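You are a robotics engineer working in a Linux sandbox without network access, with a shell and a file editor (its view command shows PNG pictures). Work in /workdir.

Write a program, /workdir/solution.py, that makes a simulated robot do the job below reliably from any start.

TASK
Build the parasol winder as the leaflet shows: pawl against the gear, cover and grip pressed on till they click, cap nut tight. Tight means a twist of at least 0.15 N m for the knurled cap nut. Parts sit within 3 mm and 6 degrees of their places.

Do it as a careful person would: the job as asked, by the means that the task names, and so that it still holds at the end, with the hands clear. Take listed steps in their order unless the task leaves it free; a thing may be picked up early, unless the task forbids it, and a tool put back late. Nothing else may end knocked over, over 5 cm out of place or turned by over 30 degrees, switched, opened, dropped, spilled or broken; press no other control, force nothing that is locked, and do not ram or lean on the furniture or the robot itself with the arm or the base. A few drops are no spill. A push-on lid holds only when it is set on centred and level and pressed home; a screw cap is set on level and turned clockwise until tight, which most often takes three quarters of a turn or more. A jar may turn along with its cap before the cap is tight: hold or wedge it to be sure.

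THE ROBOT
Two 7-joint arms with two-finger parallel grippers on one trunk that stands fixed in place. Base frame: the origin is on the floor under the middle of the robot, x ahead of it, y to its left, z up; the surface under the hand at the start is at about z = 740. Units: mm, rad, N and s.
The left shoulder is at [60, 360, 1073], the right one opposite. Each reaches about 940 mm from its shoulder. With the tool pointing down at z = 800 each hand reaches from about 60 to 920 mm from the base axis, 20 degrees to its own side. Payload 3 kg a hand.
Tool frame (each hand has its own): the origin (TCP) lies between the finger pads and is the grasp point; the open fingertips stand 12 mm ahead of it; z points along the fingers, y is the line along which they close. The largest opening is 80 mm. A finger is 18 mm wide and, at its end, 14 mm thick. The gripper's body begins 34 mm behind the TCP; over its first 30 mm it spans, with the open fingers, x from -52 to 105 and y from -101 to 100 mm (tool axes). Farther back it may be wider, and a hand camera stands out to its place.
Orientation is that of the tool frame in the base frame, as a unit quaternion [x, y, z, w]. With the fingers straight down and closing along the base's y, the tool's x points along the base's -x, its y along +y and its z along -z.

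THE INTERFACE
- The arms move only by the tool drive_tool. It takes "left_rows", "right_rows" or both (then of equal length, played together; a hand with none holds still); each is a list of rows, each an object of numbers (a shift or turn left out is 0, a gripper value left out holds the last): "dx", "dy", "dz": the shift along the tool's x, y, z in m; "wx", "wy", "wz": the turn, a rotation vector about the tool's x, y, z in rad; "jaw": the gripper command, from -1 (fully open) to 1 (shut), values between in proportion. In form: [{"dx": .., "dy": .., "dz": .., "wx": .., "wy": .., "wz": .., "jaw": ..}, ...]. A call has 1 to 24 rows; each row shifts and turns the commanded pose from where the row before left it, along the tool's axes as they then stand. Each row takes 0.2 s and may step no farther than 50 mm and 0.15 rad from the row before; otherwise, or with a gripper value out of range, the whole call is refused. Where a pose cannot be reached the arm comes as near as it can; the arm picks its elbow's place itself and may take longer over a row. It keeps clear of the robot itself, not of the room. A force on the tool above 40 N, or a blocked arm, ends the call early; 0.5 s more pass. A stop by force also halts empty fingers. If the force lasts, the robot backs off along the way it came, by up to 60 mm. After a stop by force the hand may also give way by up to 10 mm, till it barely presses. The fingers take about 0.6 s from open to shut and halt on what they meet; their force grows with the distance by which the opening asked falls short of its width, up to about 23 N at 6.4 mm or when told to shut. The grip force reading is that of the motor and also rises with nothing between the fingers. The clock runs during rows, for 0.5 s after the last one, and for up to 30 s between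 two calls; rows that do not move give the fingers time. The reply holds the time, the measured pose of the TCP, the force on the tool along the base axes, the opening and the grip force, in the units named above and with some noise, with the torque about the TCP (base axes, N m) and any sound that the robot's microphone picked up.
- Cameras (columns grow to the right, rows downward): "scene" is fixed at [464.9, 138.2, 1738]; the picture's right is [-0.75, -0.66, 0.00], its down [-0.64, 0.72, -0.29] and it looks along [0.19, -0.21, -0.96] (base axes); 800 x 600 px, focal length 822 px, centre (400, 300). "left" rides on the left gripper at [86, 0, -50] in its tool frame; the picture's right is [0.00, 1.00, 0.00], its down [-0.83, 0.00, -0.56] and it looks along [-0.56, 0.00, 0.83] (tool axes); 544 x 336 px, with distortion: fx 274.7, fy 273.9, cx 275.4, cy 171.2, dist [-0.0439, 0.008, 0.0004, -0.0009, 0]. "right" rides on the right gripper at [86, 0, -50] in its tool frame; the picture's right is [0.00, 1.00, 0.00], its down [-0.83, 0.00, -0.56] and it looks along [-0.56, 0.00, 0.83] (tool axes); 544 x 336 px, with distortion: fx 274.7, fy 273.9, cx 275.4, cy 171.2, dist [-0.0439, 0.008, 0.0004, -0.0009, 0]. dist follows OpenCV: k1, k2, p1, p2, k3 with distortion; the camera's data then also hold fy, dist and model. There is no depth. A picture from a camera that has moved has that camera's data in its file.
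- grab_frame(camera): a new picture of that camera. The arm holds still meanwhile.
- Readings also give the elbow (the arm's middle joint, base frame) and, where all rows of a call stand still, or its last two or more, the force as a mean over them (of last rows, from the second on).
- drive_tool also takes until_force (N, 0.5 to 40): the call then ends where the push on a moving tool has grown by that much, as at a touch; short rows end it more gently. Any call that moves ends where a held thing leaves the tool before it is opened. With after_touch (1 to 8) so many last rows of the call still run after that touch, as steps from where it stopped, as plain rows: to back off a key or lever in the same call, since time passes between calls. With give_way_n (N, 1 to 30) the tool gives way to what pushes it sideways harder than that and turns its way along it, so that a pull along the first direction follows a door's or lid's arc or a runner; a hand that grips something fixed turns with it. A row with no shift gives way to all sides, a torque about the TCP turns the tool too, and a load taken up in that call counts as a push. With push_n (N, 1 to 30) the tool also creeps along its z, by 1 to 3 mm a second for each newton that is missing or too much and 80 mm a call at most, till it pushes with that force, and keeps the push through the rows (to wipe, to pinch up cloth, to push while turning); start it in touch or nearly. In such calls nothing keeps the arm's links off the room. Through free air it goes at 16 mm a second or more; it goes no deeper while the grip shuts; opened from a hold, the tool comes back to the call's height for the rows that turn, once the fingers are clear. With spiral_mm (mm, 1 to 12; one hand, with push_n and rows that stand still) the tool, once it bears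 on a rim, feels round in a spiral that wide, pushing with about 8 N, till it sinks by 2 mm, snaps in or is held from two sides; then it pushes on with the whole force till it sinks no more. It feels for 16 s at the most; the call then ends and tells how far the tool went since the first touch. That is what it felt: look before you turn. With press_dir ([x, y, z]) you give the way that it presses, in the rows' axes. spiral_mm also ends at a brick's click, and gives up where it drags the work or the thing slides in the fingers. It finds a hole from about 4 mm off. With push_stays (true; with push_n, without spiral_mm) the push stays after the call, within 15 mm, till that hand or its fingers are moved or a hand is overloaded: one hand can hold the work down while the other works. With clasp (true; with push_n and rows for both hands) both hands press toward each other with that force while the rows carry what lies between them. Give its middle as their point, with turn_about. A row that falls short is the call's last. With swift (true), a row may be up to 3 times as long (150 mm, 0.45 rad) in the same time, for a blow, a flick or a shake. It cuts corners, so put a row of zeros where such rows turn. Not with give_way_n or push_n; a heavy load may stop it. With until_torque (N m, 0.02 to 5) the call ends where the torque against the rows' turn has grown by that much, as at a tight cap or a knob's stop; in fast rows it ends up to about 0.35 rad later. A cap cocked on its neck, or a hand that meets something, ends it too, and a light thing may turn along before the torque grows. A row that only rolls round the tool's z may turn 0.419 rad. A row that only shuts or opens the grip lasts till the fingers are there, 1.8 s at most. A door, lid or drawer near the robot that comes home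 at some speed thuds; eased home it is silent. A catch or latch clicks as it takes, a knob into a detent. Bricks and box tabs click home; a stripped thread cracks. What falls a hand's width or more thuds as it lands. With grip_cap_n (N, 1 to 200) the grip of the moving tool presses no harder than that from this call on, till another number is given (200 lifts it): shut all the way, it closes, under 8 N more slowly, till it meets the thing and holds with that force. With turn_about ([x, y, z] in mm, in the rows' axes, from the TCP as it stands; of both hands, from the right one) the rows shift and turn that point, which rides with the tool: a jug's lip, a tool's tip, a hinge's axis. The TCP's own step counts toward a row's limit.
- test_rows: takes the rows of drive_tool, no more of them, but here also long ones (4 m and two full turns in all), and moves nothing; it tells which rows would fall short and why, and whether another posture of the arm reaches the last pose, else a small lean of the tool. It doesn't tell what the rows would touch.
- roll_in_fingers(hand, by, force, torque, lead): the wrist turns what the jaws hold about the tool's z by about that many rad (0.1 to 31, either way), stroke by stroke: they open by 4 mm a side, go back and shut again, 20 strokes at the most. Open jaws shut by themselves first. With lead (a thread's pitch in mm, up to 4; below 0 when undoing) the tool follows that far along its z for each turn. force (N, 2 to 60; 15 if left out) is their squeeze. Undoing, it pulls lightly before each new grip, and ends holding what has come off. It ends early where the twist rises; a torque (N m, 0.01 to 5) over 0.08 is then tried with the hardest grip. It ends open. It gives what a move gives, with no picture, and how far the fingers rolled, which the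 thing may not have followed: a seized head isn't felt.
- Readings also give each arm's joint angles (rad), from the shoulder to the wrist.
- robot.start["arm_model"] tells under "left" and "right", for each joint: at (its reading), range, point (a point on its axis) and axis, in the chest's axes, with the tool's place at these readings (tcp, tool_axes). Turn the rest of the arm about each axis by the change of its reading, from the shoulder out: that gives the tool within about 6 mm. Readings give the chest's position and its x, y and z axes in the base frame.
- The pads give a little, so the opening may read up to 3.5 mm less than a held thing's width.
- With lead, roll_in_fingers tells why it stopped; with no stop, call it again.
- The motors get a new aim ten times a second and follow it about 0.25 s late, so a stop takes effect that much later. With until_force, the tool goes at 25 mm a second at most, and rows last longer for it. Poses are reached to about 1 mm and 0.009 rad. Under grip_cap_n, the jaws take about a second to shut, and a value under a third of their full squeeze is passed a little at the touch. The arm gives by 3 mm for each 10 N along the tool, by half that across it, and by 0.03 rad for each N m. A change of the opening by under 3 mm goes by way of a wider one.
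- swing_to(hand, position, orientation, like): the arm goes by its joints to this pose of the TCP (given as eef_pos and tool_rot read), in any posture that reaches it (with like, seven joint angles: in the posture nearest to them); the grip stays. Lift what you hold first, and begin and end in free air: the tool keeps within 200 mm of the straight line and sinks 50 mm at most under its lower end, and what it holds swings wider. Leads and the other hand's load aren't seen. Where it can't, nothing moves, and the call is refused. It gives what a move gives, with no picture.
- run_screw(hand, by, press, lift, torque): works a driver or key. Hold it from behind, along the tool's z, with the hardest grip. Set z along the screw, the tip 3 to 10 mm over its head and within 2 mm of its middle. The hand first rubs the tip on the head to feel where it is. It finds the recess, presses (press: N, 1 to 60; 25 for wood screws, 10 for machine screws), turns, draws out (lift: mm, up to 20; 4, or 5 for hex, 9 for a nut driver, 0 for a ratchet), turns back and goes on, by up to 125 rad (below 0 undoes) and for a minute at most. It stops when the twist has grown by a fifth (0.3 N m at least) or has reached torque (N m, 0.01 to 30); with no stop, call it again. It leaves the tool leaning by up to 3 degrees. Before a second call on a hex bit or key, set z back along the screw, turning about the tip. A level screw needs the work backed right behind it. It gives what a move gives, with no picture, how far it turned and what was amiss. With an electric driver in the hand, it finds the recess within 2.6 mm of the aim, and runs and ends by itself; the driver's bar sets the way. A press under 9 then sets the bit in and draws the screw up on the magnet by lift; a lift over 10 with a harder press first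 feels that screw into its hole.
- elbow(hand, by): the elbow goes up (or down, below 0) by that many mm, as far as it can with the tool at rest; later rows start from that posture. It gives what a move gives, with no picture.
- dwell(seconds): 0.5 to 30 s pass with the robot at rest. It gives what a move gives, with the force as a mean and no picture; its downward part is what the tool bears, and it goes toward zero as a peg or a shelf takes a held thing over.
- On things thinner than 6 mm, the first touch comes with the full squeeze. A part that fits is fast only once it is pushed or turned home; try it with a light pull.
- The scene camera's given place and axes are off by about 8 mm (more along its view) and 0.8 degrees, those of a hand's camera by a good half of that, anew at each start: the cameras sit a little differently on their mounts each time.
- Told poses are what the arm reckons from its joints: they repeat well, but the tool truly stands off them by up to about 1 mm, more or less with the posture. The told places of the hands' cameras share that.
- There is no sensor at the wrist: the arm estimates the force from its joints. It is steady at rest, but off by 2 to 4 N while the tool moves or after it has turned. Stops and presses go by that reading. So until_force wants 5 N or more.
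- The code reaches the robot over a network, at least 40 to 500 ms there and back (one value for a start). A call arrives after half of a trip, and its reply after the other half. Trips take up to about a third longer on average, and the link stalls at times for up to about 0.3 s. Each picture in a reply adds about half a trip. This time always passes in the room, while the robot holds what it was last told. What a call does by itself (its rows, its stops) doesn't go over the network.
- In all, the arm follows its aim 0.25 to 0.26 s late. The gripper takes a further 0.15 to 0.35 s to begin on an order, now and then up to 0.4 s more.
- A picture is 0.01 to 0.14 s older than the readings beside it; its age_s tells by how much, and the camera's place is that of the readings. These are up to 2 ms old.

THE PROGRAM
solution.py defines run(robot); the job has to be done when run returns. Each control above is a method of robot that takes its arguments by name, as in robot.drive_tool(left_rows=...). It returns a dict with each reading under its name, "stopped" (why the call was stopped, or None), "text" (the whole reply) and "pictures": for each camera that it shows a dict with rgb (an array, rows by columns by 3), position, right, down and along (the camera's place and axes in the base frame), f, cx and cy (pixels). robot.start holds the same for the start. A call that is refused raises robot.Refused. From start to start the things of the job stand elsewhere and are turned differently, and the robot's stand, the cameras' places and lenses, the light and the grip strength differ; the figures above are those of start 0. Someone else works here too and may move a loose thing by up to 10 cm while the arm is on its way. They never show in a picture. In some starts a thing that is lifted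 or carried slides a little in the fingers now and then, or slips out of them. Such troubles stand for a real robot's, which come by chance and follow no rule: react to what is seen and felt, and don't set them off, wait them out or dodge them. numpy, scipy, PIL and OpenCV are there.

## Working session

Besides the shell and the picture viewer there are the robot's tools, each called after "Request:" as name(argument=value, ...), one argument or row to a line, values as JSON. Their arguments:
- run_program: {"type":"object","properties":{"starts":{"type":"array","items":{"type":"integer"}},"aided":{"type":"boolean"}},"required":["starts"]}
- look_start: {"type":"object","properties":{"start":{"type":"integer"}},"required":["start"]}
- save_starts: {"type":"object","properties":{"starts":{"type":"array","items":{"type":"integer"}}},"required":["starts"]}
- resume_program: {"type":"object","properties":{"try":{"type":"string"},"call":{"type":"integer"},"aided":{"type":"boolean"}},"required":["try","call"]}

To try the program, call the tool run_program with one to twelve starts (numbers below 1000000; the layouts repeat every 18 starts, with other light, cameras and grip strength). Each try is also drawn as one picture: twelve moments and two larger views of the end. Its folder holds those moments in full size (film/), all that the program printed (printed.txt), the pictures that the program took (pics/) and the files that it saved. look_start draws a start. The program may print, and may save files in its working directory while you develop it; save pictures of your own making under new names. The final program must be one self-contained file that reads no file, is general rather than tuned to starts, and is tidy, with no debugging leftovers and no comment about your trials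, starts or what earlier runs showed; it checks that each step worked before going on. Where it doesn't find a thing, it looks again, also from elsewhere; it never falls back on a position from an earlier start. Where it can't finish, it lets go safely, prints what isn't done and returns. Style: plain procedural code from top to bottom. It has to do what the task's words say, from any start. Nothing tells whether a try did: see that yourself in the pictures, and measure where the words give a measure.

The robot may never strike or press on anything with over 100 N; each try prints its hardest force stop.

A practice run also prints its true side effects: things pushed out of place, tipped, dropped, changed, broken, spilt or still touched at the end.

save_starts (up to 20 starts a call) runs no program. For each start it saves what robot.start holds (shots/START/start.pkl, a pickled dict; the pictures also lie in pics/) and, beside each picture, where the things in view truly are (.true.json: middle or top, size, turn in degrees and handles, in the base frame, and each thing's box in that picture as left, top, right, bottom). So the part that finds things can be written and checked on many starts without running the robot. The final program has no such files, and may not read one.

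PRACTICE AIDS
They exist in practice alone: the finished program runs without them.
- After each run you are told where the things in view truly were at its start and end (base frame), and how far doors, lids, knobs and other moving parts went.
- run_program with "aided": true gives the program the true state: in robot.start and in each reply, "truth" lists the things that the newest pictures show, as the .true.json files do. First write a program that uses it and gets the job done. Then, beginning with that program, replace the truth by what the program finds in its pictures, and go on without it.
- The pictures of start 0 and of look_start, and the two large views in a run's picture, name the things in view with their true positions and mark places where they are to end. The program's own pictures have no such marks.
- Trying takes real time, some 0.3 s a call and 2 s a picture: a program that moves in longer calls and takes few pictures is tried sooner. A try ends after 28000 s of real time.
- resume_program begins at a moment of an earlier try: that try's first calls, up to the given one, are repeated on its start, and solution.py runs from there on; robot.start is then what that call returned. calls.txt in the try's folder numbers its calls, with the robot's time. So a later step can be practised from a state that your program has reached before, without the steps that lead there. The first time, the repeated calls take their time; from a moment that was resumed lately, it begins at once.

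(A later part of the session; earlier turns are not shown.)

View /tmp/m.png

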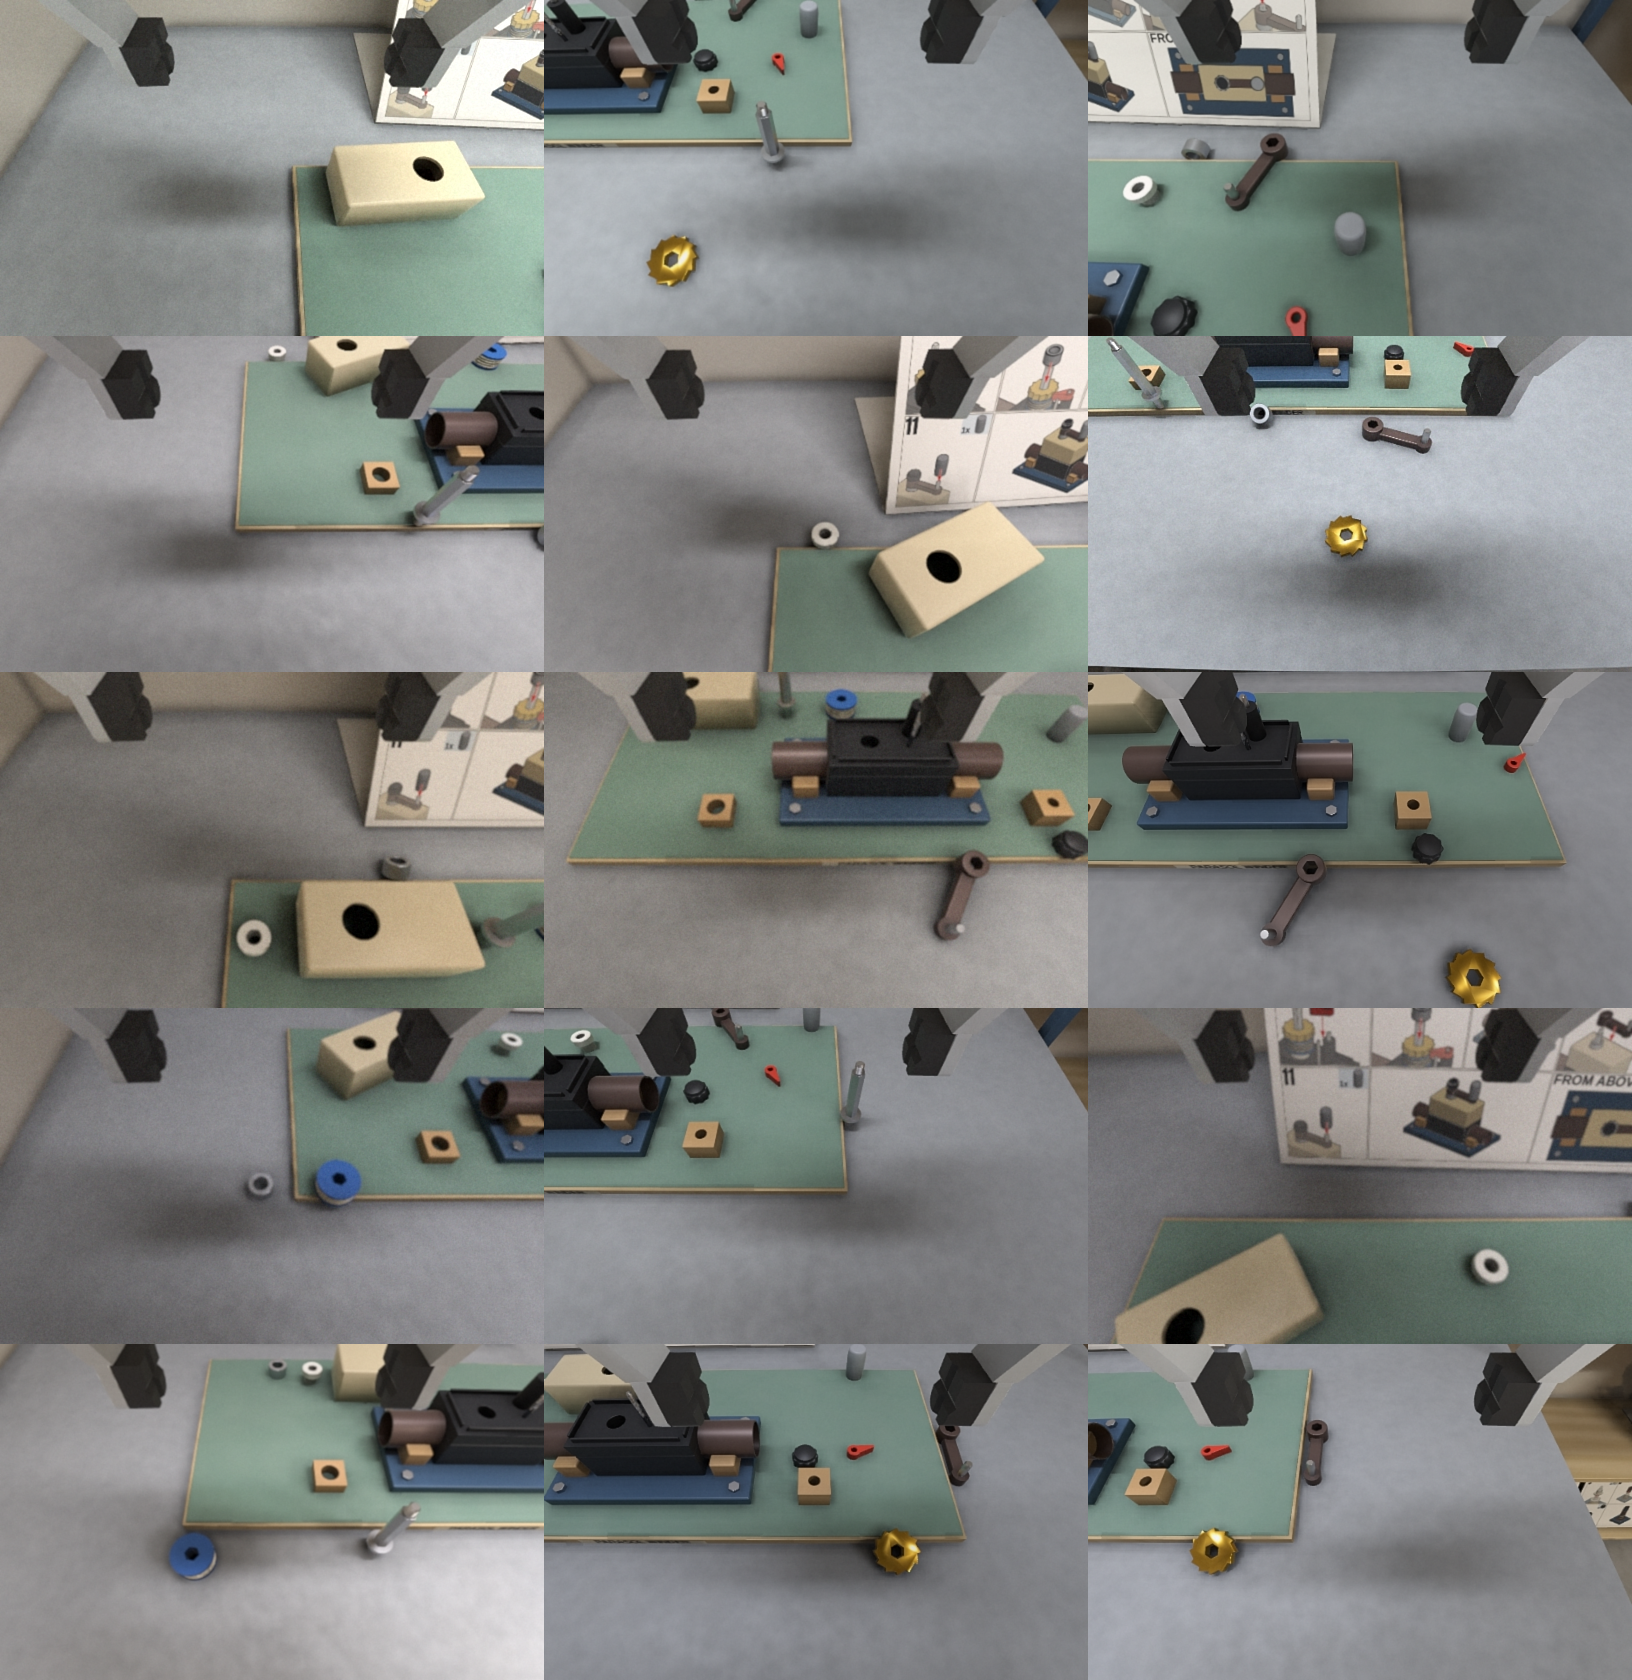

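```bash
cd /workdir; ls; ls dev runs; cat dev/p1_geom.py dev/p2_shapes.py
```

```text
dev
pics
runs
shots
solution.py
start0
dev:
base0.py
common.py
e1.py
e2.py
e3.py
e4.py
meas.py
p1_geom.py
p2_shapes.py
p3_vis.py
p4_move.py
p5_find.py
t1.py

runs:
002_start10
003_start12
005_start2
006_start0
006_start2
006_start5
007_start1
007_start13
007_start16
007_start17
007_start2
007_start3
007_start4
007_start6
007_start8
007_start9
"""Builds the parasol winder: bush, spindle, spool, gear, pawl, spacer, cover, crank, nut, grip.

Lengths are in mm and angles in rad. A pose is a 4x4 matrix. Each part's own frame has its origin
at the foot of its bore, with z up the bore. Parts are found by matching their edges in the
pictures of the hand cameras, which are first calibrated on the housing.
"""
import cv2
import numpy as np
from scipy import ndimage
from scipy.spatial.transform import Rotation

# ---------------------------------------------------------------- poses

UP = np.array([0.0, 0.0, 1.0])
inv = np.linalg.inv
norm = np.linalg.norm


def frame(place=(0, 0, 0), axes=np.eye(3)):
    pose = np.eye(4)
    pose[:3, :3], pose[:3, 3] = axes, place
    return pose


def shift(x=0.0, y=0.0, z=0.0):
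    return frame((x, y, z))


def turn(x=0.0, y=0.0, z=0.0):
    return frame(axes=cv2.Rodrigues(np.array([x, y, z], float))[0])


def turn_of(pose):
    return Rotation.from_matrix(pose[:3, :3]).as_rotvec()


def carry(pose, points):
    return np.asarray(points, float) @ pose[:3, :3].T + pose[:3, 3]


def about(point, motion):
    return shift(*point) @ motion @ inv(shift(*point))


def yaw_of(pose):
    return np.arctan2(pose[1, 0], pose[0, 0])


def tilt_of(pose):
    return np.arccos(np.clip(pose[2, 2], -1, 1))


def wrap(angle, period=2 * np.pi):
    return (angle + period / 2) % period - period / 2


def between(a, b, share):
    axes = (a @ turn(*(share * turn_of(inv(a) @ b))))[:3, :3]
    return frame(a[:3, 3] + share * (b[:3, 3] - a[:3, 3]), axes)


# ---------------------------------------------------------------- shapes

def ring(radius, corners=36, x=0.0, y=0.0, start=0.0):
    angle = start + np.arange(corners) * 2 * np.pi / corners
    return np.c_[x + radius * np.cos(angle), y + radius * np.sin(angle)]


def slab(length, width, x=0.0, y=0.0):
    return np.array([[1, 1], [-1, 1], [-1, -1], [1, -1]]) * [length / 2, width / 2] + [x, y]


def star(*rings):
    return np.stack(rings, 1).reshape(-1, 2)


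def inside(shape, points):
    cell = np.rint((points[..., :2] - shape["corner"]) / shape["grain"]).astype(int)
    column = np.clip(cell[..., 0], 0, shape["top"].shape[1] - 1)
    row = np.clip(cell[..., 1], 0, shape["top"].shape[0] - 1)
    return (points[..., 2] > shape["bottom"][row, column]) & (points[..., 2] < shape["top"][row, column])


def prism_edges(outline, low, high, side, spacing):
    """Rows of: point, tangent, the normals of the two faces that meet there, and 1 if they meet smoothly."""
    rows = []
    along = np.c_[np.roll(outline, -1, 0) - outline, np.zeros(len(outline))]
    length = norm(along, axis=1)
    along /= length[:, None]
    outward = side * np.cross(along, UP)
    for i, corner in enumerate(outline):
        count = max(1, round(length[i] / spacing))
        for share in (np.arange(count) + 0.5) / count:
            point = corner + share * length[i] * along[i, :2]
            rows.append([*point, high, *along[i], *outward[i], *UP, 0])
            rows.append([*point, low, *along[i], *outward[i], *-UP, 0])
        count = round((high - low) / spacing)
        for share in (np.arange(count) + 0.5) / max(count, 1):
            smooth = outward[i] @ outward[i - 1] > 0.8
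            rows.append([*corner, low + share * (high - low), *UP, *outward[i], *outward[i - 1], smooth])
    return rows


def build_shape(solids, holes=(), spacing=1.2, grain=0.2):
    """A thing made of upright prisms (outline, low, high): its height maps and its edge points."""
    corners = np.vstack([np.c_[outline, np.full(len(outline), z)] for outline, *levels in solids for z in levels])
    corner = corners[:, :2].min(0) - 2
    size = np.ceil((corners[:, :2].max(0) + 2 - corner) / grain).astype(int)[::-1]
    bottom, top = np.full(size, 1e3), np.full(size, -1e3)
    rows = []
    for side, prisms in ((1, solids), (-1, holes)):
        for outline, low, high in prisms:
            cells = np.rint((outline - corner) / grain * 16).astype(np.int32)
            area = cv2.fillPoly(np.zeros(size, np.uint8), [cells], 1, shift=4) > 0
            if side > 0:
                bottom[area], top[area] = np.minimum(bottom[area], low), np.maximum(top[area], high)
            else:
                top[area] = low
            rows += prism_edges(outline, low, high, side, spacing)
    shape = {"corner": corner, "grain": grain, "bottom": bottom, "top": top, "solids": solids, "corners": corners,
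             "middle": (corners.min(0) + corners.max(0)) / 2, "span": norm(np.ptp(corners, axis=0))}
    rows = np.array(rows)
    level = rows[:, 5] == 0
    beside = rows[:, :3] + 2 * grain * (rows[:, 6:9] + np.where(level, -1, 1)[:, None] * rows[:, 9:12])
    shape["edges"] = rows[~inside(shape, beside)]
    return shape


HEX_BORE = ring(6.65, 6)
SHAPES = {
    "bush": build_shape([(ring(8), 0, 11.7), (ring(12.1), 11.7, 18.6)], [(ring(5.3), 0, 18.6)]),
    "spindle": build_shape([(ring(4.9, 20), 0, 16), (ring(11.1), 16, 19), (ring(6.35, 6), 19, 74),
                            (ring(4.05, 20), 74, 83.2)]),
    "spool": build_shape([(ring(19.1, 60), 0, 2.2), (ring(17, 60), 2.2, 15.6), (ring(19.1, 60), 15.6, 18)],
                         [(HEX_BORE, 0, 18)]),
    "gear": build_shape([(star(ring(17.7, 12, start=-0.105), ring(20.45, 12)), 0, 8)], [(HEX_BORE, 0, 8)]),
    "pawl": build_shape([(ring(7), 0, 8.7), (np.array([[22.5, 1.3], [3.4, 5.5], [3.4, -5.5], [22.5, -1.3]]), 0, 8.7)],
                        [(ring(3.25, 20), 0, 8.7)]),
    "spacer": build_shape([(ring(11.6), 0, 13.6)], [(ring(6.8), 0, 13.6)]),
    "cover": build_shape([(slab(109.4, 57.4, 18), 0, 42.6)], [(ring(12), 40.2, 42.6)], 2.0, 0.3),
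    "crank": build_shape([(ring(12), 0, 16), (slab(52, 13, 34), 0, 9.7), (ring(9, 30, 60.3), 0, 10),
                          (ring(4.05, 20, 60.3), 10, 27.2)], [(HEX_BORE, 0, 16)]),
    "nut": build_shape([(star(ring(12.1, 10, start=-0.314), ring(13.4, 10, start=-0.07), ring(13.4, 10, start=0.07)),
                         0, 10.2), (ring(10.7), 10.2, 13.8)]),
    "grip": build_shape([(ring(9.9), 0, 6.5), (ring(10.9), 6.5, 37.6)]),
    "housing": build_shape(
        [(slab(200, 110), 0, 11.8), (slab(110, 58), 11.8, 56), (ring(8.1, 30, 20, 11), 56, 85.4),
         (ring(2.9, 20, 20, 11), 85.4, 94.5), (ring(2, 12, 15.6, -6), 56, 92.5)]
        + [(ring(5.7, 6, x, y, np.pi / 6), 11.8, 14.8) for x in (-86.6, 86.6) for y in (-43.4, 43.4)],
        [(ring(8.3, 36, -18), 44, 56)], 3.0, 0.3),
    "pole": build_shape([(slab(210, 39), 12, 43), (slab(210, 26), 12, 52), (slab(108, 56), 12, 59),
                         (slab(32, 62, 78), 12, 30), (slab(32, 62, -78), 12, 30)], (), 4.0, 0.5),
    "blocks": build_shape([(slab(30, 30, -150, -40), 0, 20), (slab(30, 30, 150, -40), 0, 20)], (), 3.0, 0.5),
    "board": build_shape([(slab(600, 250, 0, 35), -10.6, 0)], (), 4.0, 0.5),
    "leaflet": build_shape([(slab(420, 297, 0, 148.5), 0, 0.1), (slab(404, 84, 0, 50), 0, 0.1)], (), 6.0, 1.0),
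}
FIXED = ("housing", "pole", "blocks", "board")
ORDER = ("bush", "spindle", "spool", "gear", "pawl", "spacer", "cover", "crank", "nut", "grip")
TABLE_HEIGHT = 740.0
BOARD_THICKNESS = 10.6
LEAFLET_SLOPE = 1.10

# How many times a part looks the same in a full turn about its bore; 0 for round ones.
FOLDS = {"bush": 0, "spindle": 6, "spool": 6, "gear": 6, "pawl": 1,
         "spacer": 0, "cover": 1, "crank": 1, "nut": 10, "grip": 0}


def finger_boxes(width):
    """Both fingers as boxes (low corner, high corner) in the tool frame."""
    boxes = np.array([[(-9, 0, -8), (9, 14, 12)], [(-10, 6, -19), (10, 21, -8)], [(-11, 11, -38), (11, 27, -19)]], float)
    boxes[:, :, 1] += width / 2
    return np.vstack([boxes, np.sort(boxes * [1, -1, 1], axis=1)])


def box_corners(boxes):
    picks = np.array(list(np.ndindex(2, 2, 2)))
    return boxes[:, picks, np.arange(3)]
```

```bash
cd /workdir; cat dev/p3_vis.py dev/p4_move.py
```

```text
# ---------------------------------------------------------------- pictures and edge matching

CAMERA = frame((86.3, -0.5, -50.8), Rotation.from_rotvec((-0.4686, -0.4678, 1.5207)).as_matrix())


def make_view(picture, width, mount):
    """A hand camera's picture, made ready for edge matching; width is the opening of the fingers."""
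    axes = np.array([picture["right"], picture["down"], picture["along"]]).T
    rgb = cv2.GaussianBlur(np.asarray(picture["rgb"], np.float32), (0, 0), 0.8)
    tone = np.log(rgb + 40)
    slope = np.dstack([cv2.Scharr(tone, cv2.CV_32F, 1, 0), cv2.Scharr(tone, cv2.CV_32F, 0, 1)]) / 32
    view = {"rgb": rgb, "slope": slope, "grain": float(np.percentile(norm(slope, axis=2), 35)) + 0.005,
            "told": frame(picture["position"], Rotation.from_matrix(axes).as_matrix()), "width": width,
            "focal": np.array([picture["f"], picture.get("fy", picture["f"])]),
            "centre": np.array([picture["cx"], picture["cy"]]), "dist": picture.get("dist", np.zeros(5))}
    return mounted(view, mount)


def mounted(view, mount):
    """Sets a view's camera pose, where mount is the true camera in the told one's frame, and masks the fingers."""
    view["pose"] = view["told"] @ mount
    view["tool"] = view["told"] @ inv(CAMERA)
    fingers = silhouette(view, carry(view["tool"], box_corners(finger_boxes(view["width"]))), 3)
    view["free"] = np.pad(1 - fingers[3:-3, 3:-3], 3)
    return view


def silhouette(view, bodies, margin=0):
    """The pixels that convex bodies, each given by its corners, cover."""
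    mask = np.zeros(view["rgb"].shape[:2], np.uint8)
    for corners in bodies:
        corners = corners[carry(inv(view["pose"]), corners)[:, 2] > 20]
        if len(corners):
            cv2.fillConvexPoly(mask, cv2.convexHull(np.rint(project(view, corners)).astype(np.int32)), 1)
    return cv2.dilate(mask, np.ones((2 * margin + 1, 2 * margin + 1), np.uint8))


def bodies_of(name, pose):
    return [carry(pose, np.c_[np.vstack([outline, outline]), np.repeat((low, high), len(outline))])
            for outline, low, high in SHAPES[name]["solids"]]


def project(view, points):
    local = (points - view["pose"][:3, 3]) @ view["pose"][:3, :3]
    x, y = np.moveaxis(np.clip(local[..., :2] / np.maximum(local[..., 2:], 1), -3, 3), -1, 0)
    k1, k2, p1, p2 = view["dist"][:4]
    r2 = x * x + y * y
    scale = 1 + r2 * (k1 + k2 * r2)
    bent = np.stack([x * scale + 2 * p1 * x * y + p2 * (r2 + 2 * x * x),
                     y * scale + 2 * p2 * x * y + p1 * (r2 + 2 * y * y)], -1)
    return bent * view["focal"] + view["centre"]


def sample(image, pixels, how=cv2.INTER_LINEAR):
    pixels = np.asarray(pixels, np.float32)
    if pixels.size == 0:
        return np.zeros(pixels.shape[:-1] + image.shape[2:], image.dtype)
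    values = cv2.remap(image, pixels.reshape(len(pixels), -1, 2), None, how)
    return values.reshape(pixels.shape[:-1] + image.shape[2:])


def hidden(shape, points, eye):
    ray = eye - points
    ray /= norm(ray, axis=1)[:, None]
    steps = np.geomspace(3 * shape["grain"], shape["span"], 36)
    return inside(shape, points[:, None] + steps[:, None] * ray[:, None]).any(1)


def seen_edges(view, shape, pose, others=(), every=1):
    """The edge points of a shape that a view shows: places, pixels, normals in the picture, on the outline or not."""
    eye = carry(inv(pose), view["pose"][:3, 3])
    rows = shape["edges"]
    ray = eye - rows[:, :3]
    first, second = (ray * rows[:, 6:9]).sum(1) > 0, (ray * rows[:, 9:12]).sum(1) > 0
    outline = first != second
    keep = np.flatnonzero(outline | (first & (rows[:, 12] == 0)))[::every]
    rows, outline = rows[keep], outline[keep]
    lifted = rows[:, :3] + 1.5 * shape["grain"] * (rows[:, 6:9] + rows[:, 9:12])
    points = carry(pose, rows[:, :3])
    pixels = project(view, points)
    keep = ~hidden(shape, lifted, eye) & (sample(view["free"], pixels, cv2.INTER_NEAREST) > 0)
    for other, place in others:
        keep &= ~hidden(other, carry(inv(place), points + UP), carry(inv(place), view["pose"][:3, 3]))
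    along = project(view, carry(pose, rows[:, :3] + 0.2 * rows[:, 3:6])) - pixels
    length = norm(along, axis=1)
    keep &= length > 0.04 * view["focal"][0] / norm(eye)
    normal = along[:, ::-1] * [1, -1] / np.maximum(length, 1e-9)[:, None]
    return points[keep], pixels[keep], normal[keep], outline[keep]


def edge_strength(view, pixels, normal):
    """How clearly an edge runs across each normal, in units of the picture's grain."""
    slope = sample(view["slope"], pixels)
    nx, ny = normal[:, None, :1], normal[:, None, 1:]
    across = norm(slope[..., :3] * nx + slope[..., 3:] * ny, axis=-1)
    along = norm(slope[..., :3] * ny - slope[..., 3:] * nx, axis=-1)
    return np.maximum(across - along, 0) / view["grain"], across


def match_edges(view, shape, pose, reach, others=()):
    """For each seen edge point: place, pixels per mm of its motion, offset to the picture's edge, weight."""
    points, pixels, normal, outline = seen_edges(view, shape, pose, others)
    offsets = np.arange(-reach - 0.5, reach + 0.75, 0.5)
    strength, across = edge_strength(view, pixels[:, None] + offsets[:, None] * normal[:, None], normal)
    across = ndimage.gaussian_filter1d(across, 0.8, axis=1, mode="nearest")
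    peak = (across[:, 1:-1] >= across[:, :-2]) & (across[:, 1:-1] > across[:, 2:])
    merit = peak * np.sqrt(strength[:, 1:-1]) * np.exp(-(offsets[1:-1] / reach) ** 2)
    each, best = np.arange(len(points)), merit.argmax(1) + 1
    before, at, after = (across[each, best + k] for k in (-1, 0, 1))
    offset = offsets[best] + 0.25 * np.clip((after - before) / np.maximum(2 * at - before - after, 1e-9), -1, 1)
    clear = strength[each, best] ** 2 * peak[each, best - 1]
    gain = np.stack([((project(view, points + step) - pixels) * normal).sum(1) for step in np.eye(3) / 10], 1) * 10
    return points, gain, offset, clear / (clear + 4) * np.where(outline, 1, 0.6) / (1 + (3 * offset / reach) ** 2) ** 2


def edge_maps(view):
    """For eight directions, how clearly an edge runs across that direction at or next to each pixel."""
    if "maps" not in view:
        across = [norm(view["slope"][..., :3] * np.cos(angle) + view["slope"][..., 3:] * np.sin(angle), axis=2)
                  for angle in np.arange(8, dtype=np.float32) * np.pi / 8]
        clear = (np.maximum(np.array(across) - np.roll(across, 4, 0), 0) / view["grain"]) ** 2
        view["maps"] = np.array([cv2.GaussianBlur(255 * view["free"] * c / (c + 4), (0, 0), 0.7) for c in clear], np.uint8)
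    return view["maps"]


def sweep(views, shape, pose, offsets, others=(), every=3):
    """How well a shape's edges match, from 0 to 1, when its pose is shifted by each of the offsets."""
    total, count = np.zeros(len(offsets)), 30.0 / every
    for view in views:
        points, pixels, normal, outline = seen_edges(view, shape, pose, others, every)
        gain = np.stack([project(view, points + step) - pixels for step in np.eye(3)], -1)
        column, row = np.rint(pixels[..., None] + gain @ offsets.T).astype(int).transpose(1, 0, 2)
        direction = np.rint(np.arctan2(normal[:, 1], normal[:, 0]) * 8 / np.pi).astype(int) % 8
        maps, weight = edge_maps(view), np.where(outline, 1, 0.4)
        total += weight @ maps[direction[:, None], row.clip(0, maps.shape[1] - 1), column.clip(0, maps.shape[2] - 1)]
        count += weight.sum()
    return total / count / 255


def grid(reach_x, reach_y, step):
    x, y = np.meshgrid(*(step * np.arange(-(reach // step), reach // step + 1) for reach in (reach_x, reach_y)))
    return np.c_[x.ravel(), y.ravel(), np.zeros(x.size)]


def refine(views, shape, pose, spread, reaches=(4, 4, 3, 2, 2), others=(), axes=np.eye(3)):
    """Fits a pose to the edges; spread is how far it may be off along and about the given axes."""
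    stiffness, moved = np.diag(1 / np.square(spread)), np.zeros(6)
    for reach in reaches:
        middle = carry(pose, shape["middle"])
        normal, push = stiffness.copy(), -stiffness @ moved
        for view in views:
            points, gain, offset, weight = match_edges(view, shape, pose, reach, others)
            rows = np.c_[gain @ axes, np.cross(points - middle, gain) @ axes]
            normal += rows.T @ (rows * weight[:, None])
            push += rows.T @ (weight * offset)
        step = np.linalg.solve(normal, push)
        moved += step
        pose = shift(*(axes @ step[:3])) @ about(middle, turn(*(axes @ step[3:]))) @ pose
    return pose


def agreement(views, shape, pose, others=()):
    """The share of a shape's seen edges that lie right on edges of the pictures."""
    weights = np.concatenate([match_edges(view, shape, pose, 4, others)[3] for view in views] + [np.zeros(15)])
    return float(weights.mean())


# ---------------------------------------------------------------- arms

HANDS = {"left": 1, "right": -1}
DOWN = turn(y=np.pi)
STILL = {"dx": 0.0}
world = {}


def command(name, **arguments):
    """Calls the robot and keeps its newest readings."""
    reply = getattr(world["robot"], name)(**arguments)
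    if "left_eef_pos" in reply:
        world["reply"] = reply
    return reply


def reading(hand, name):
    return np.array(world["reply"][f"{hand}_{name}"], float)


def tool(hand):
    return frame(reading(hand, "eef_pos"), Rotation.from_quat(reading(hand, "tool_rot")).as_matrix())


def hand_pose(place, yaw=0.0, pitch=0.0):
    """Fingers down; at yaw 0 the camera is on the robot's side, and a pitch above 0 raises it."""
    return shift(*place) @ turn(z=yaw) @ turn(y=pitch) @ DOWN


def arm_state(hand, joints):
    """The tool's pose at these joint angles, and its motion for each joint."""
    model = world["robot"].start["arm_model"][hand]
    pose = frame(world["robot"].start["chest position"], np.transpose(world["robot"].start["chest axes"]))
    axes, points = [], []
    for point, axis, angle in zip(np.array(model["point"]), np.array(model["axis"]), joints - model["at"]):
        axes.append(pose[:3, :3] @ axis)
        points.append(carry(pose, point))
        link = turn(*(axis * angle))
        link[:3, 3] = point - link[:3, :3] @ point
        pose = pose @ link
    pose = pose @ frame(model["tcp"], np.transpose(model["tool_axes"]))
    return pose, np.c_[np.cross(axes, pose[:3, 3] - points) / 400, axes].T


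def bearing(hand, pose):
    x, y, _ = pose[:3, 3] - world["robot"].start["arm_model"][hand]["point"][0]
    return np.arctan2(y, x)


def wrist_yaw(hand, pose):
    """The tool's turn about the vertical, counted within the range of the last joint."""
    axes = pose @ DOWN
    yaw = np.arctan2(axes[1, 0] - axes[0, 1], axes[0, 0] + axes[1, 1])
    middle = bearing(hand, pose) - HANDS[hand] * np.pi / 4
    return middle + wrap(yaw - middle)


def posture(hand, pose):
    """Joint angles, elbow up, that reach a pose, and how far they stay from their limits (below 0: no reach)."""
    low, high = np.transpose(world["robot"].start["arm_model"][hand]["range"])
    low[3] = max(low[3], 0.5)
    side, towards = HANDS[hand], bearing(hand, pose)
    joints = np.array([-side * towards, 0.5, 0, 1.9, 0, 0.75, side * (wrist_yaw(hand, pose) - towards)])
    ease = np.array([1, 1, 0.3, 1, 1, 1, 1])
    for _ in range(25):
        reached, motion = arm_state(hand, joints)
        error = np.r_[(pose[:3, 3] - reached[:3, 3]) / 400, turn_of(pose @ inv(reached))]
        if norm(error) < 0.002:
            return joints, min((joints - low).min(), (high - joints).min())
        step = ease * (motion.T @ np.linalg.solve((motion * ease) @ motion.T + 0.002 * np.eye(6), error))
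        joints = np.clip(joints + step / max(1, 2 * norm(step)), low, high)
    return joints, -1.0


def glide(hand, start, goal, step, spin):
    """Poses from start to goal in even steps, turning the way that the wrist can."""
    yaws = [wrist_yaw(hand, pose) for pose in (start, goal)]
    first, last = (pose @ turn(z=yaw) for pose, yaw in zip((start, goal), yaws))
    angle = abs(yaws[1] - yaws[0]) + norm(turn_of(inv(first) @ last))
    count = int(np.ceil(max(norm(goal[:3, 3] - start[:3, 3]) / step, angle / spin, 1e-6)))
    return [between(first, last, share) @ turn(z=-np.interp(share, (0, 1), yaws))
            for share in np.arange(1, count + 1) / count]


def rows_of(poses):
    rows = []
    for before, after in zip(poses, poses[1:]):
        step = inv(before) @ after
        values = np.r_[step[:3, 3] / 1000, turn_of(step)].tolist()
        rows.append(dict(zip(("dx", "dy", "dz", "wx", "wy", "wz"), values)))
    return rows


def route(hand, goals, step=40.0, spin=0.14):
    poses = [world["aim"][hand]]
    for goal in goals:
        poses += glide(hand, poses[-1], goal, step, spin)
    return rows_of(poses)


def drive(hand, rows, **options):
    return command("drive_tool", **{f"{hand}_rows": rows}, **options)


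def go(hand, *goals, step=40.0, spin=0.14, **options):
    """Moves through the poses. Rows count from the commanded pose, which is not told, so it is tracked here."""
    start = world["aim"][hand]
    rows = route(hand, goals, step, spin) + ([] if options else [STILL])
    for first in range(0, len(rows), 24):
        reply = drive(hand, rows[first:first + 24], **options)
        if reply["stopped"]:
            break
    miss = inv(goals[-1]) @ tool(hand)
    arrived = not reply["stopped"] and norm(miss[:3, 3]) < 4 and norm(turn_of(miss)) < 0.03
    trust = 0.25 + min(0.5, norm(goals[-1][:3, 3] - start[:3, 3]) / 400)
    world["aim"][hand] = between(goals[-1], tool(hand), trust) if arrived else tool(hand)
    return arrived


def rest(seconds=0.5):
    return command("dwell", seconds=seconds)


def open_to(hand, width, **options):
    drive(hand, [{"jaw": float(np.clip(1 - width / 40, -1, 1))}], **options)
    return float(reading(hand, "gripper_width"))


def at_height(pose, z):
    return shift(z=z - pose[2, 3]) @ pose
```

```bash
cd /workdir; cat dev/p5_find.py dev/common.py dev/t1.py dev/e4.py
```

```text
# ---------------------------------------------------------------- finding things

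def hues(rgb):
    """Log colour as warmth, greenness and brightness."""
    return np.log(rgb + 8) @ np.array([[1, 0, -1], [-0.5, 1, -0.5], [1 / 3, 1 / 3, 1 / 3]], np.float32).T


def table_grid(step):
    x, y = np.meshgrid(np.arange(290.0, 1000, step), np.arange(-520.0, 520, step), indexing="ij")
    return np.dstack([x, y, np.full(x.shape, TABLE_HEIGHT + BOARD_THICKNESS)])


def table_hue(views):
    """The hue that one camera gives the grey table, which fills most of the survey pictures."""
    return np.median([hues(view["rgb"][:200:4, ::4]) for view in views], axis=(0, 1, 2))


def find_board(views):
    """The housing's rough pose, from the green mat around it; None if no such mat shows."""
    cells = table_grid(3)
    green, seen = np.zeros(cells.shape[:2]), np.zeros(cells.shape[:2])
    for view in views:
        greenness = hues(cv2.blur(view["rgb"], (3, 3)))[..., 1] - world["grey"][view["hand"]][1]
        pixels = project(view, cells)
        free = sample(view["free"], pixels, cv2.INTER_NEAREST) * (pixels[..., 1] < 225)
        green += free * (sample(greenness, pixels) > 0.09)
        seen += free
    labels, count = ndimage.label(ndimage.binary_opening(green > 0.4 * seen + 0.1, iterations=2))
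    if count == 0:
        return None
    mat = cells[labels == np.bincount(labels.ravel())[1:].argmax() + 1]
    middle, size, angle = cv2.minAreaRect(mat[:, :2].astype(np.float32))
    if abs(max(size) - 595) > 40 or abs(min(size) - 245) > 30:
        return None
    board = shift(*middle, mat[0, 2]) @ turn(z=np.radians(angle + 90 * (size[0] < size[1])))
    poses = [board @ turn(z=yaw) @ shift(y=-35) for yaw in (0, np.pi)]
    return min(poses, key=lambda pose: (green / (seen + 0.1))[
        (abs(carry(inv(pose), cells)[..., :2]) < (100, 55)).all(-1)].mean())


def calibrate(views, housing):
    """One camera's mount and the housing's pose from views all round it, and how well they match."""
    shape, pole = SHAPES["housing"], SHAPES["pole"]
    seen = []
    for view in views:
        offsets = np.vstack([grid(22, 22, 1) + depth * UP for depth in range(-15, 16, 3)]) @ view["pose"][:3, :3].T
        poses = [housing @ turn(z=yaw) for yaw in np.linspace(-0.03, 0.03, 5)]
        scores = np.array([sweep([view], shape, pose, offsets, [(pole, pose)], 2) for pose in poses])
        pose = shift(*offsets[scores.max(0).argmax()]) @ poses[scores.max(1).argmax()]
        pose = refine([view], shape, pose, (5, 5, 5, 0.02, 0.02, 0.03), (6, 6, 6, 5, 5, 4, 4, 3), [(pole, pose)])
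        seen.append(inv(view["pose"]) @ pose)
    mount, play = np.eye(4), np.zeros((len(views), 6))
    spread = np.r_[(20, 20, 20, 0.05, 0.05, 0.05, 20, 20, 20, 0.05), np.tile((0.2,) * 3 + (0.0007,) * 3, len(views))]
    for reach in (0, 0, 0, 5, 5, 4, 4, 3, 3, 2, 2):
        normal, push = np.diag(spread ** -2), -np.r_[np.zeros(10), play.ravel()] * spread ** -2
        for i, view in enumerate(views):
            camera = mounted(view, mount @ shift(*play[i, :3]) @ turn(*play[i, 3:]))["pose"]
            pose = housing if reach else camera @ seen[i]
            points, gain, offset, weight = match_edges(view, shape, pose, reach or 2, [(pole, pose)])
            offset = offset + ((points - carry(housing @ inv(pose), points)) * gain).sum(1)
            rows = np.zeros((len(points), len(spread)))
            rows[:, :6] = -np.c_[gain @ camera[:3, :3], np.cross(points - camera[:3, 3], gain) @ camera[:3, :3]]
            rows[:, 6:10] = np.c_[gain, np.cross(points - housing[:3, 3], gain)[:, 2]]
            rows[:, 10 + 6 * i:16 + 6 * i] = rows[:, :6]
            normal += rows.T @ (rows * weight[:, None])
            push += rows.T @ (weight * offset)
        step = np.linalg.solve(normal, push)
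        mount = mount @ shift(*step[:3]) @ turn(*step[3:6])
        housing = shift(*step[6:9]) @ housing @ turn(z=step[9])
        play += step[10:].reshape(-1, 6)
    return mount, housing, min(agreement([mounted(view, mount)], shape, housing, [(pole, housing)]) for view in views)


def find_leaflet(views):
    """The pose of the leaflet that leans behind the board, or None."""
    shape, housing = SHAPES["leaflet"], world["poses"]["housing"]
    offsets = grid(24, 14, 2) @ housing[:3, :3].T
    views = sorted(views, key=lambda view: -view["pose"][:3, 3] @ housing[:3, 1])[:6]
    best, found = 0.3, None
    for x, y, _ in grid(200, 60, 1)[::1] if False else grid(8, 2, 1) * [25, 28, 0]:
        for yaw in np.radians((-4, -2, 0, 2, 4)) if x % 50 == 0 else ():
            pose = housing @ shift(x, 215 + y, -BOARD_THICKNESS) @ turn(z=yaw) @ turn(x=LEAFLET_SLOPE)
            scores = sweep(views, shape, pose, offsets)
            if scores.max() > best:
                best, found = scores.max(), shift(*offsets[scores.argmax()]) @ pose
    return None if found is None else refine(views, shape, found, (5, 5, 0.1, 0.001, 0.001, 0.03))
import pickle,sys,glob,json,time,os
for f in sorted(glob.glob('/workdir/dev/p[0-9]*.py')): exec(compile(open(f).read(),f,'exec'))
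np.set_printoptions(precision=2,suppress=True,linewidth=190)
DATA={int(d.split('start')[1]):d for d in sorted(glob.glob('/workdir/runs/006*')+glob.glob('/workdir/runs/007*'))}
def load(s):
    sh=pickle.load(open(DATA[s]+'/shots.pkl','rb'))
    T={t['name']:t for p in sh for t in p['truth']}
    return sh,T
def overlay(v,shape,T,S=300,g=.7,others=(),pad=8):
    pts,px,n,o=seen_edges(v,shape,T,others)
    if len(px)==0: return np.zeros((S,S,3),np.uint8)
    c=(px.min(0)+px.max(0))/2; h=np.ptp(px,axis=0).max()/2+pad; s=S/2/h
    M=np.array([[-s,0,S/2+s*c[0]],[0,-s,S/2+s*c[1]]])
    a=cv2.warpAffine((255*(v['rgb']/255)**g).astype('u1'),M,(S,S),flags=cv2.INTER_CUBIC)
    for p,oo in zip(px@M[:,:2].T+M[:,2],o): cv2.circle(a,(int(p[0]*8),int(p[1]*8)),5,(0,255,0) if oo else (255,0,255),-1,cv2.LINE_AA,3)
    return a
def sheet(t,n,out='/tmp/m.png'):
    t=list(t)+[np.zeros_like(t[0])]*(-len(t)%n)
    cv2.imwrite(out,np.vstack([np.hstack(t[i:i+n]) for i in range(0,len(t),n)])[...,::-1])
def label(a,s):
    a=np.ascontiguousarray(a); cv2.putText(a,s,(2,12),0,.42,(0,0,0),3); cv2.putText(a,s,(2,12),0,.42,(255,255,0),1); return a
exec(open('dev/common.py').read())
out={};t=[]
for s in DATA:
    sh,T=load(s); t0=time.time()
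    sv=[dict(make_view(p,p['w'],np.eye(4)),hand=p['hand']) for p in sh if p['tag']=='survey']
    world['grey']={h:table_hue([v for v in sv if v['hand']==h]) for h in HANDS}
    H=find_board(sv); c=np.array([*T['winder housing']['centre'][:2],750.6]); M={}
    print(s,'rough',H[:3,3]-c,np.degrees(yaw_of(H)).round(1),end=' | ')
    for h in HANDS:
        vs=[make_view(p,p['w'],np.eye(4)) for p in sh if p['tag']=='calib' and p['hand']==h]
        M[h],Hh,q=calibrate(vs,H); print(Hh[:3,3]-c,np.degrees(yaw_of(Hh)).round(2),round(q,2),M[h][:3,3].round(1),end=' | ')
    for v in sv: mounted(v,M[v['hand']])
    world['poses']={n:Hh for n in FIXED}; t1=time.time()
    L=find_leaflet(sv); l=T['winder leaflet']
    print(carry(inv(shift(*l['centre'])@turn(z=np.radians(l['yaw']))),L[:3,3]).round(0),(np.degrees(yaw_of(L))-l['yaw']).round(1),round(t1-t0),round(time.time()-t1))
    out[s]=(M,Hh,L)
    if len(t)<8: t+=[overlay(sv[14],SHAPES['blocks'],Hh,450),overlay(vs[0],SHAPES['pole'],Hh,450),overlay(vs[2],SHAPES['housing'],Hh,450,others=[(SHAPES['pole'],Hh)]),overlay(sv[11],SHAPES['leaflet'],L,450)]
pickle.dump(out,open('dev/calib.pkl','wb')); sheet(t,4)

import pickle,time
SH=[]
def snap(h,tag):
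    rest()
    r=command('grab_frame',camera=h); p=dict(r['pictures'][h]); p.update(tag=tag,hand=h,tool=tool(h),truth=r.get('truth'),w=float(reading(h,'gripper_width')),q=reading(h,'joint angles')); SH.append(p)
def aimed(c,dist,yaw,pitch):
    return hand_pose(c,yaw,pitch)@shift(*-(np.array([86,0,-50])+dist*np.array([-.56,0,.83])))
def G(h,*p):
    if min(posture(h,q)[1] for q in p)<.1: print('skip',p[-1][:3,3]); return
    ok=go(h,*p)
    m=inv(p[-1])@tool(h)
    print(h,ok,p[-1][:3,3],m[:3,3],turn_of(m)*1000,world['reply']['stopped'],reading(h,'joint angles'),posture(h,p[-1]))
    if not ok: pickle.dump(SH,open('shots.pkl','wb')); raise SystemExit
def run(robot):
    np.set_printoptions(precision=2,suppress=True,linewidth=200); t0=time.time()
    world.update(robot=robot,reply=robot.start); world['aim']={h:tool(h) for h in HANDS}
    park={h:hand_pose((400,s*420,1000)) for h,s in HANDS.items()}
    T={t['name']:t for t in robot.start['truth']}
    for h in HANDS: G(h,park[h])
    for h,s in HANDS.items():
        for x,y,yaw,pitch in [(350,290,0,.1),(500,290,0,.1),(640,290,0,.1),(750,290,0,0),(750,90,0,0),(640,90,0,.1),(500,90,0,.1),(350,90,0,.1)]:
            G(h,hand_pose((x,s*y,925),yaw,pitch)); snap(h,'survey')
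        c=np.array(T['winder housing']['centre']); c[2]=800
        for yaw,pitch,d in [(-.6,0,150),(0.3,-.25,180),(1.3,0,150),(2.0,.45,160),(2.9,0,150)]:
            G(h,aimed(c,d,-s*yaw,pitch)); snap(h,'calib')
        for n,t in T.items():
            c=np.array(t['centre'])
            if n in('winder housing','winder job board','winder leaflet') or (c[1]>0)!=(s>0): continue
            for yaw in (-.5,.5):
                p=aimed(c,135,yaw-s*.3,0); p=at_height(p,max(p[2,3],845))
                if posture(h,p)[1]<.05: p=at_height(aimed(c,170,yaw-s*.3,-.3),860)
                if abs(p[0,3]-T['winder housing']['centre'][0])<70: p=at_height(p,max(p[2,3],865))
                G(h,at_height(world['aim'][h],880),at_height(p,880),p); snap(h,n)
        G(h,at_height(world['aim'][h],900),park[h])
    pickle.dump(SH,open('shots.pkl','wb')); print(time.time()-t0)
    print('\n'*3000)
```

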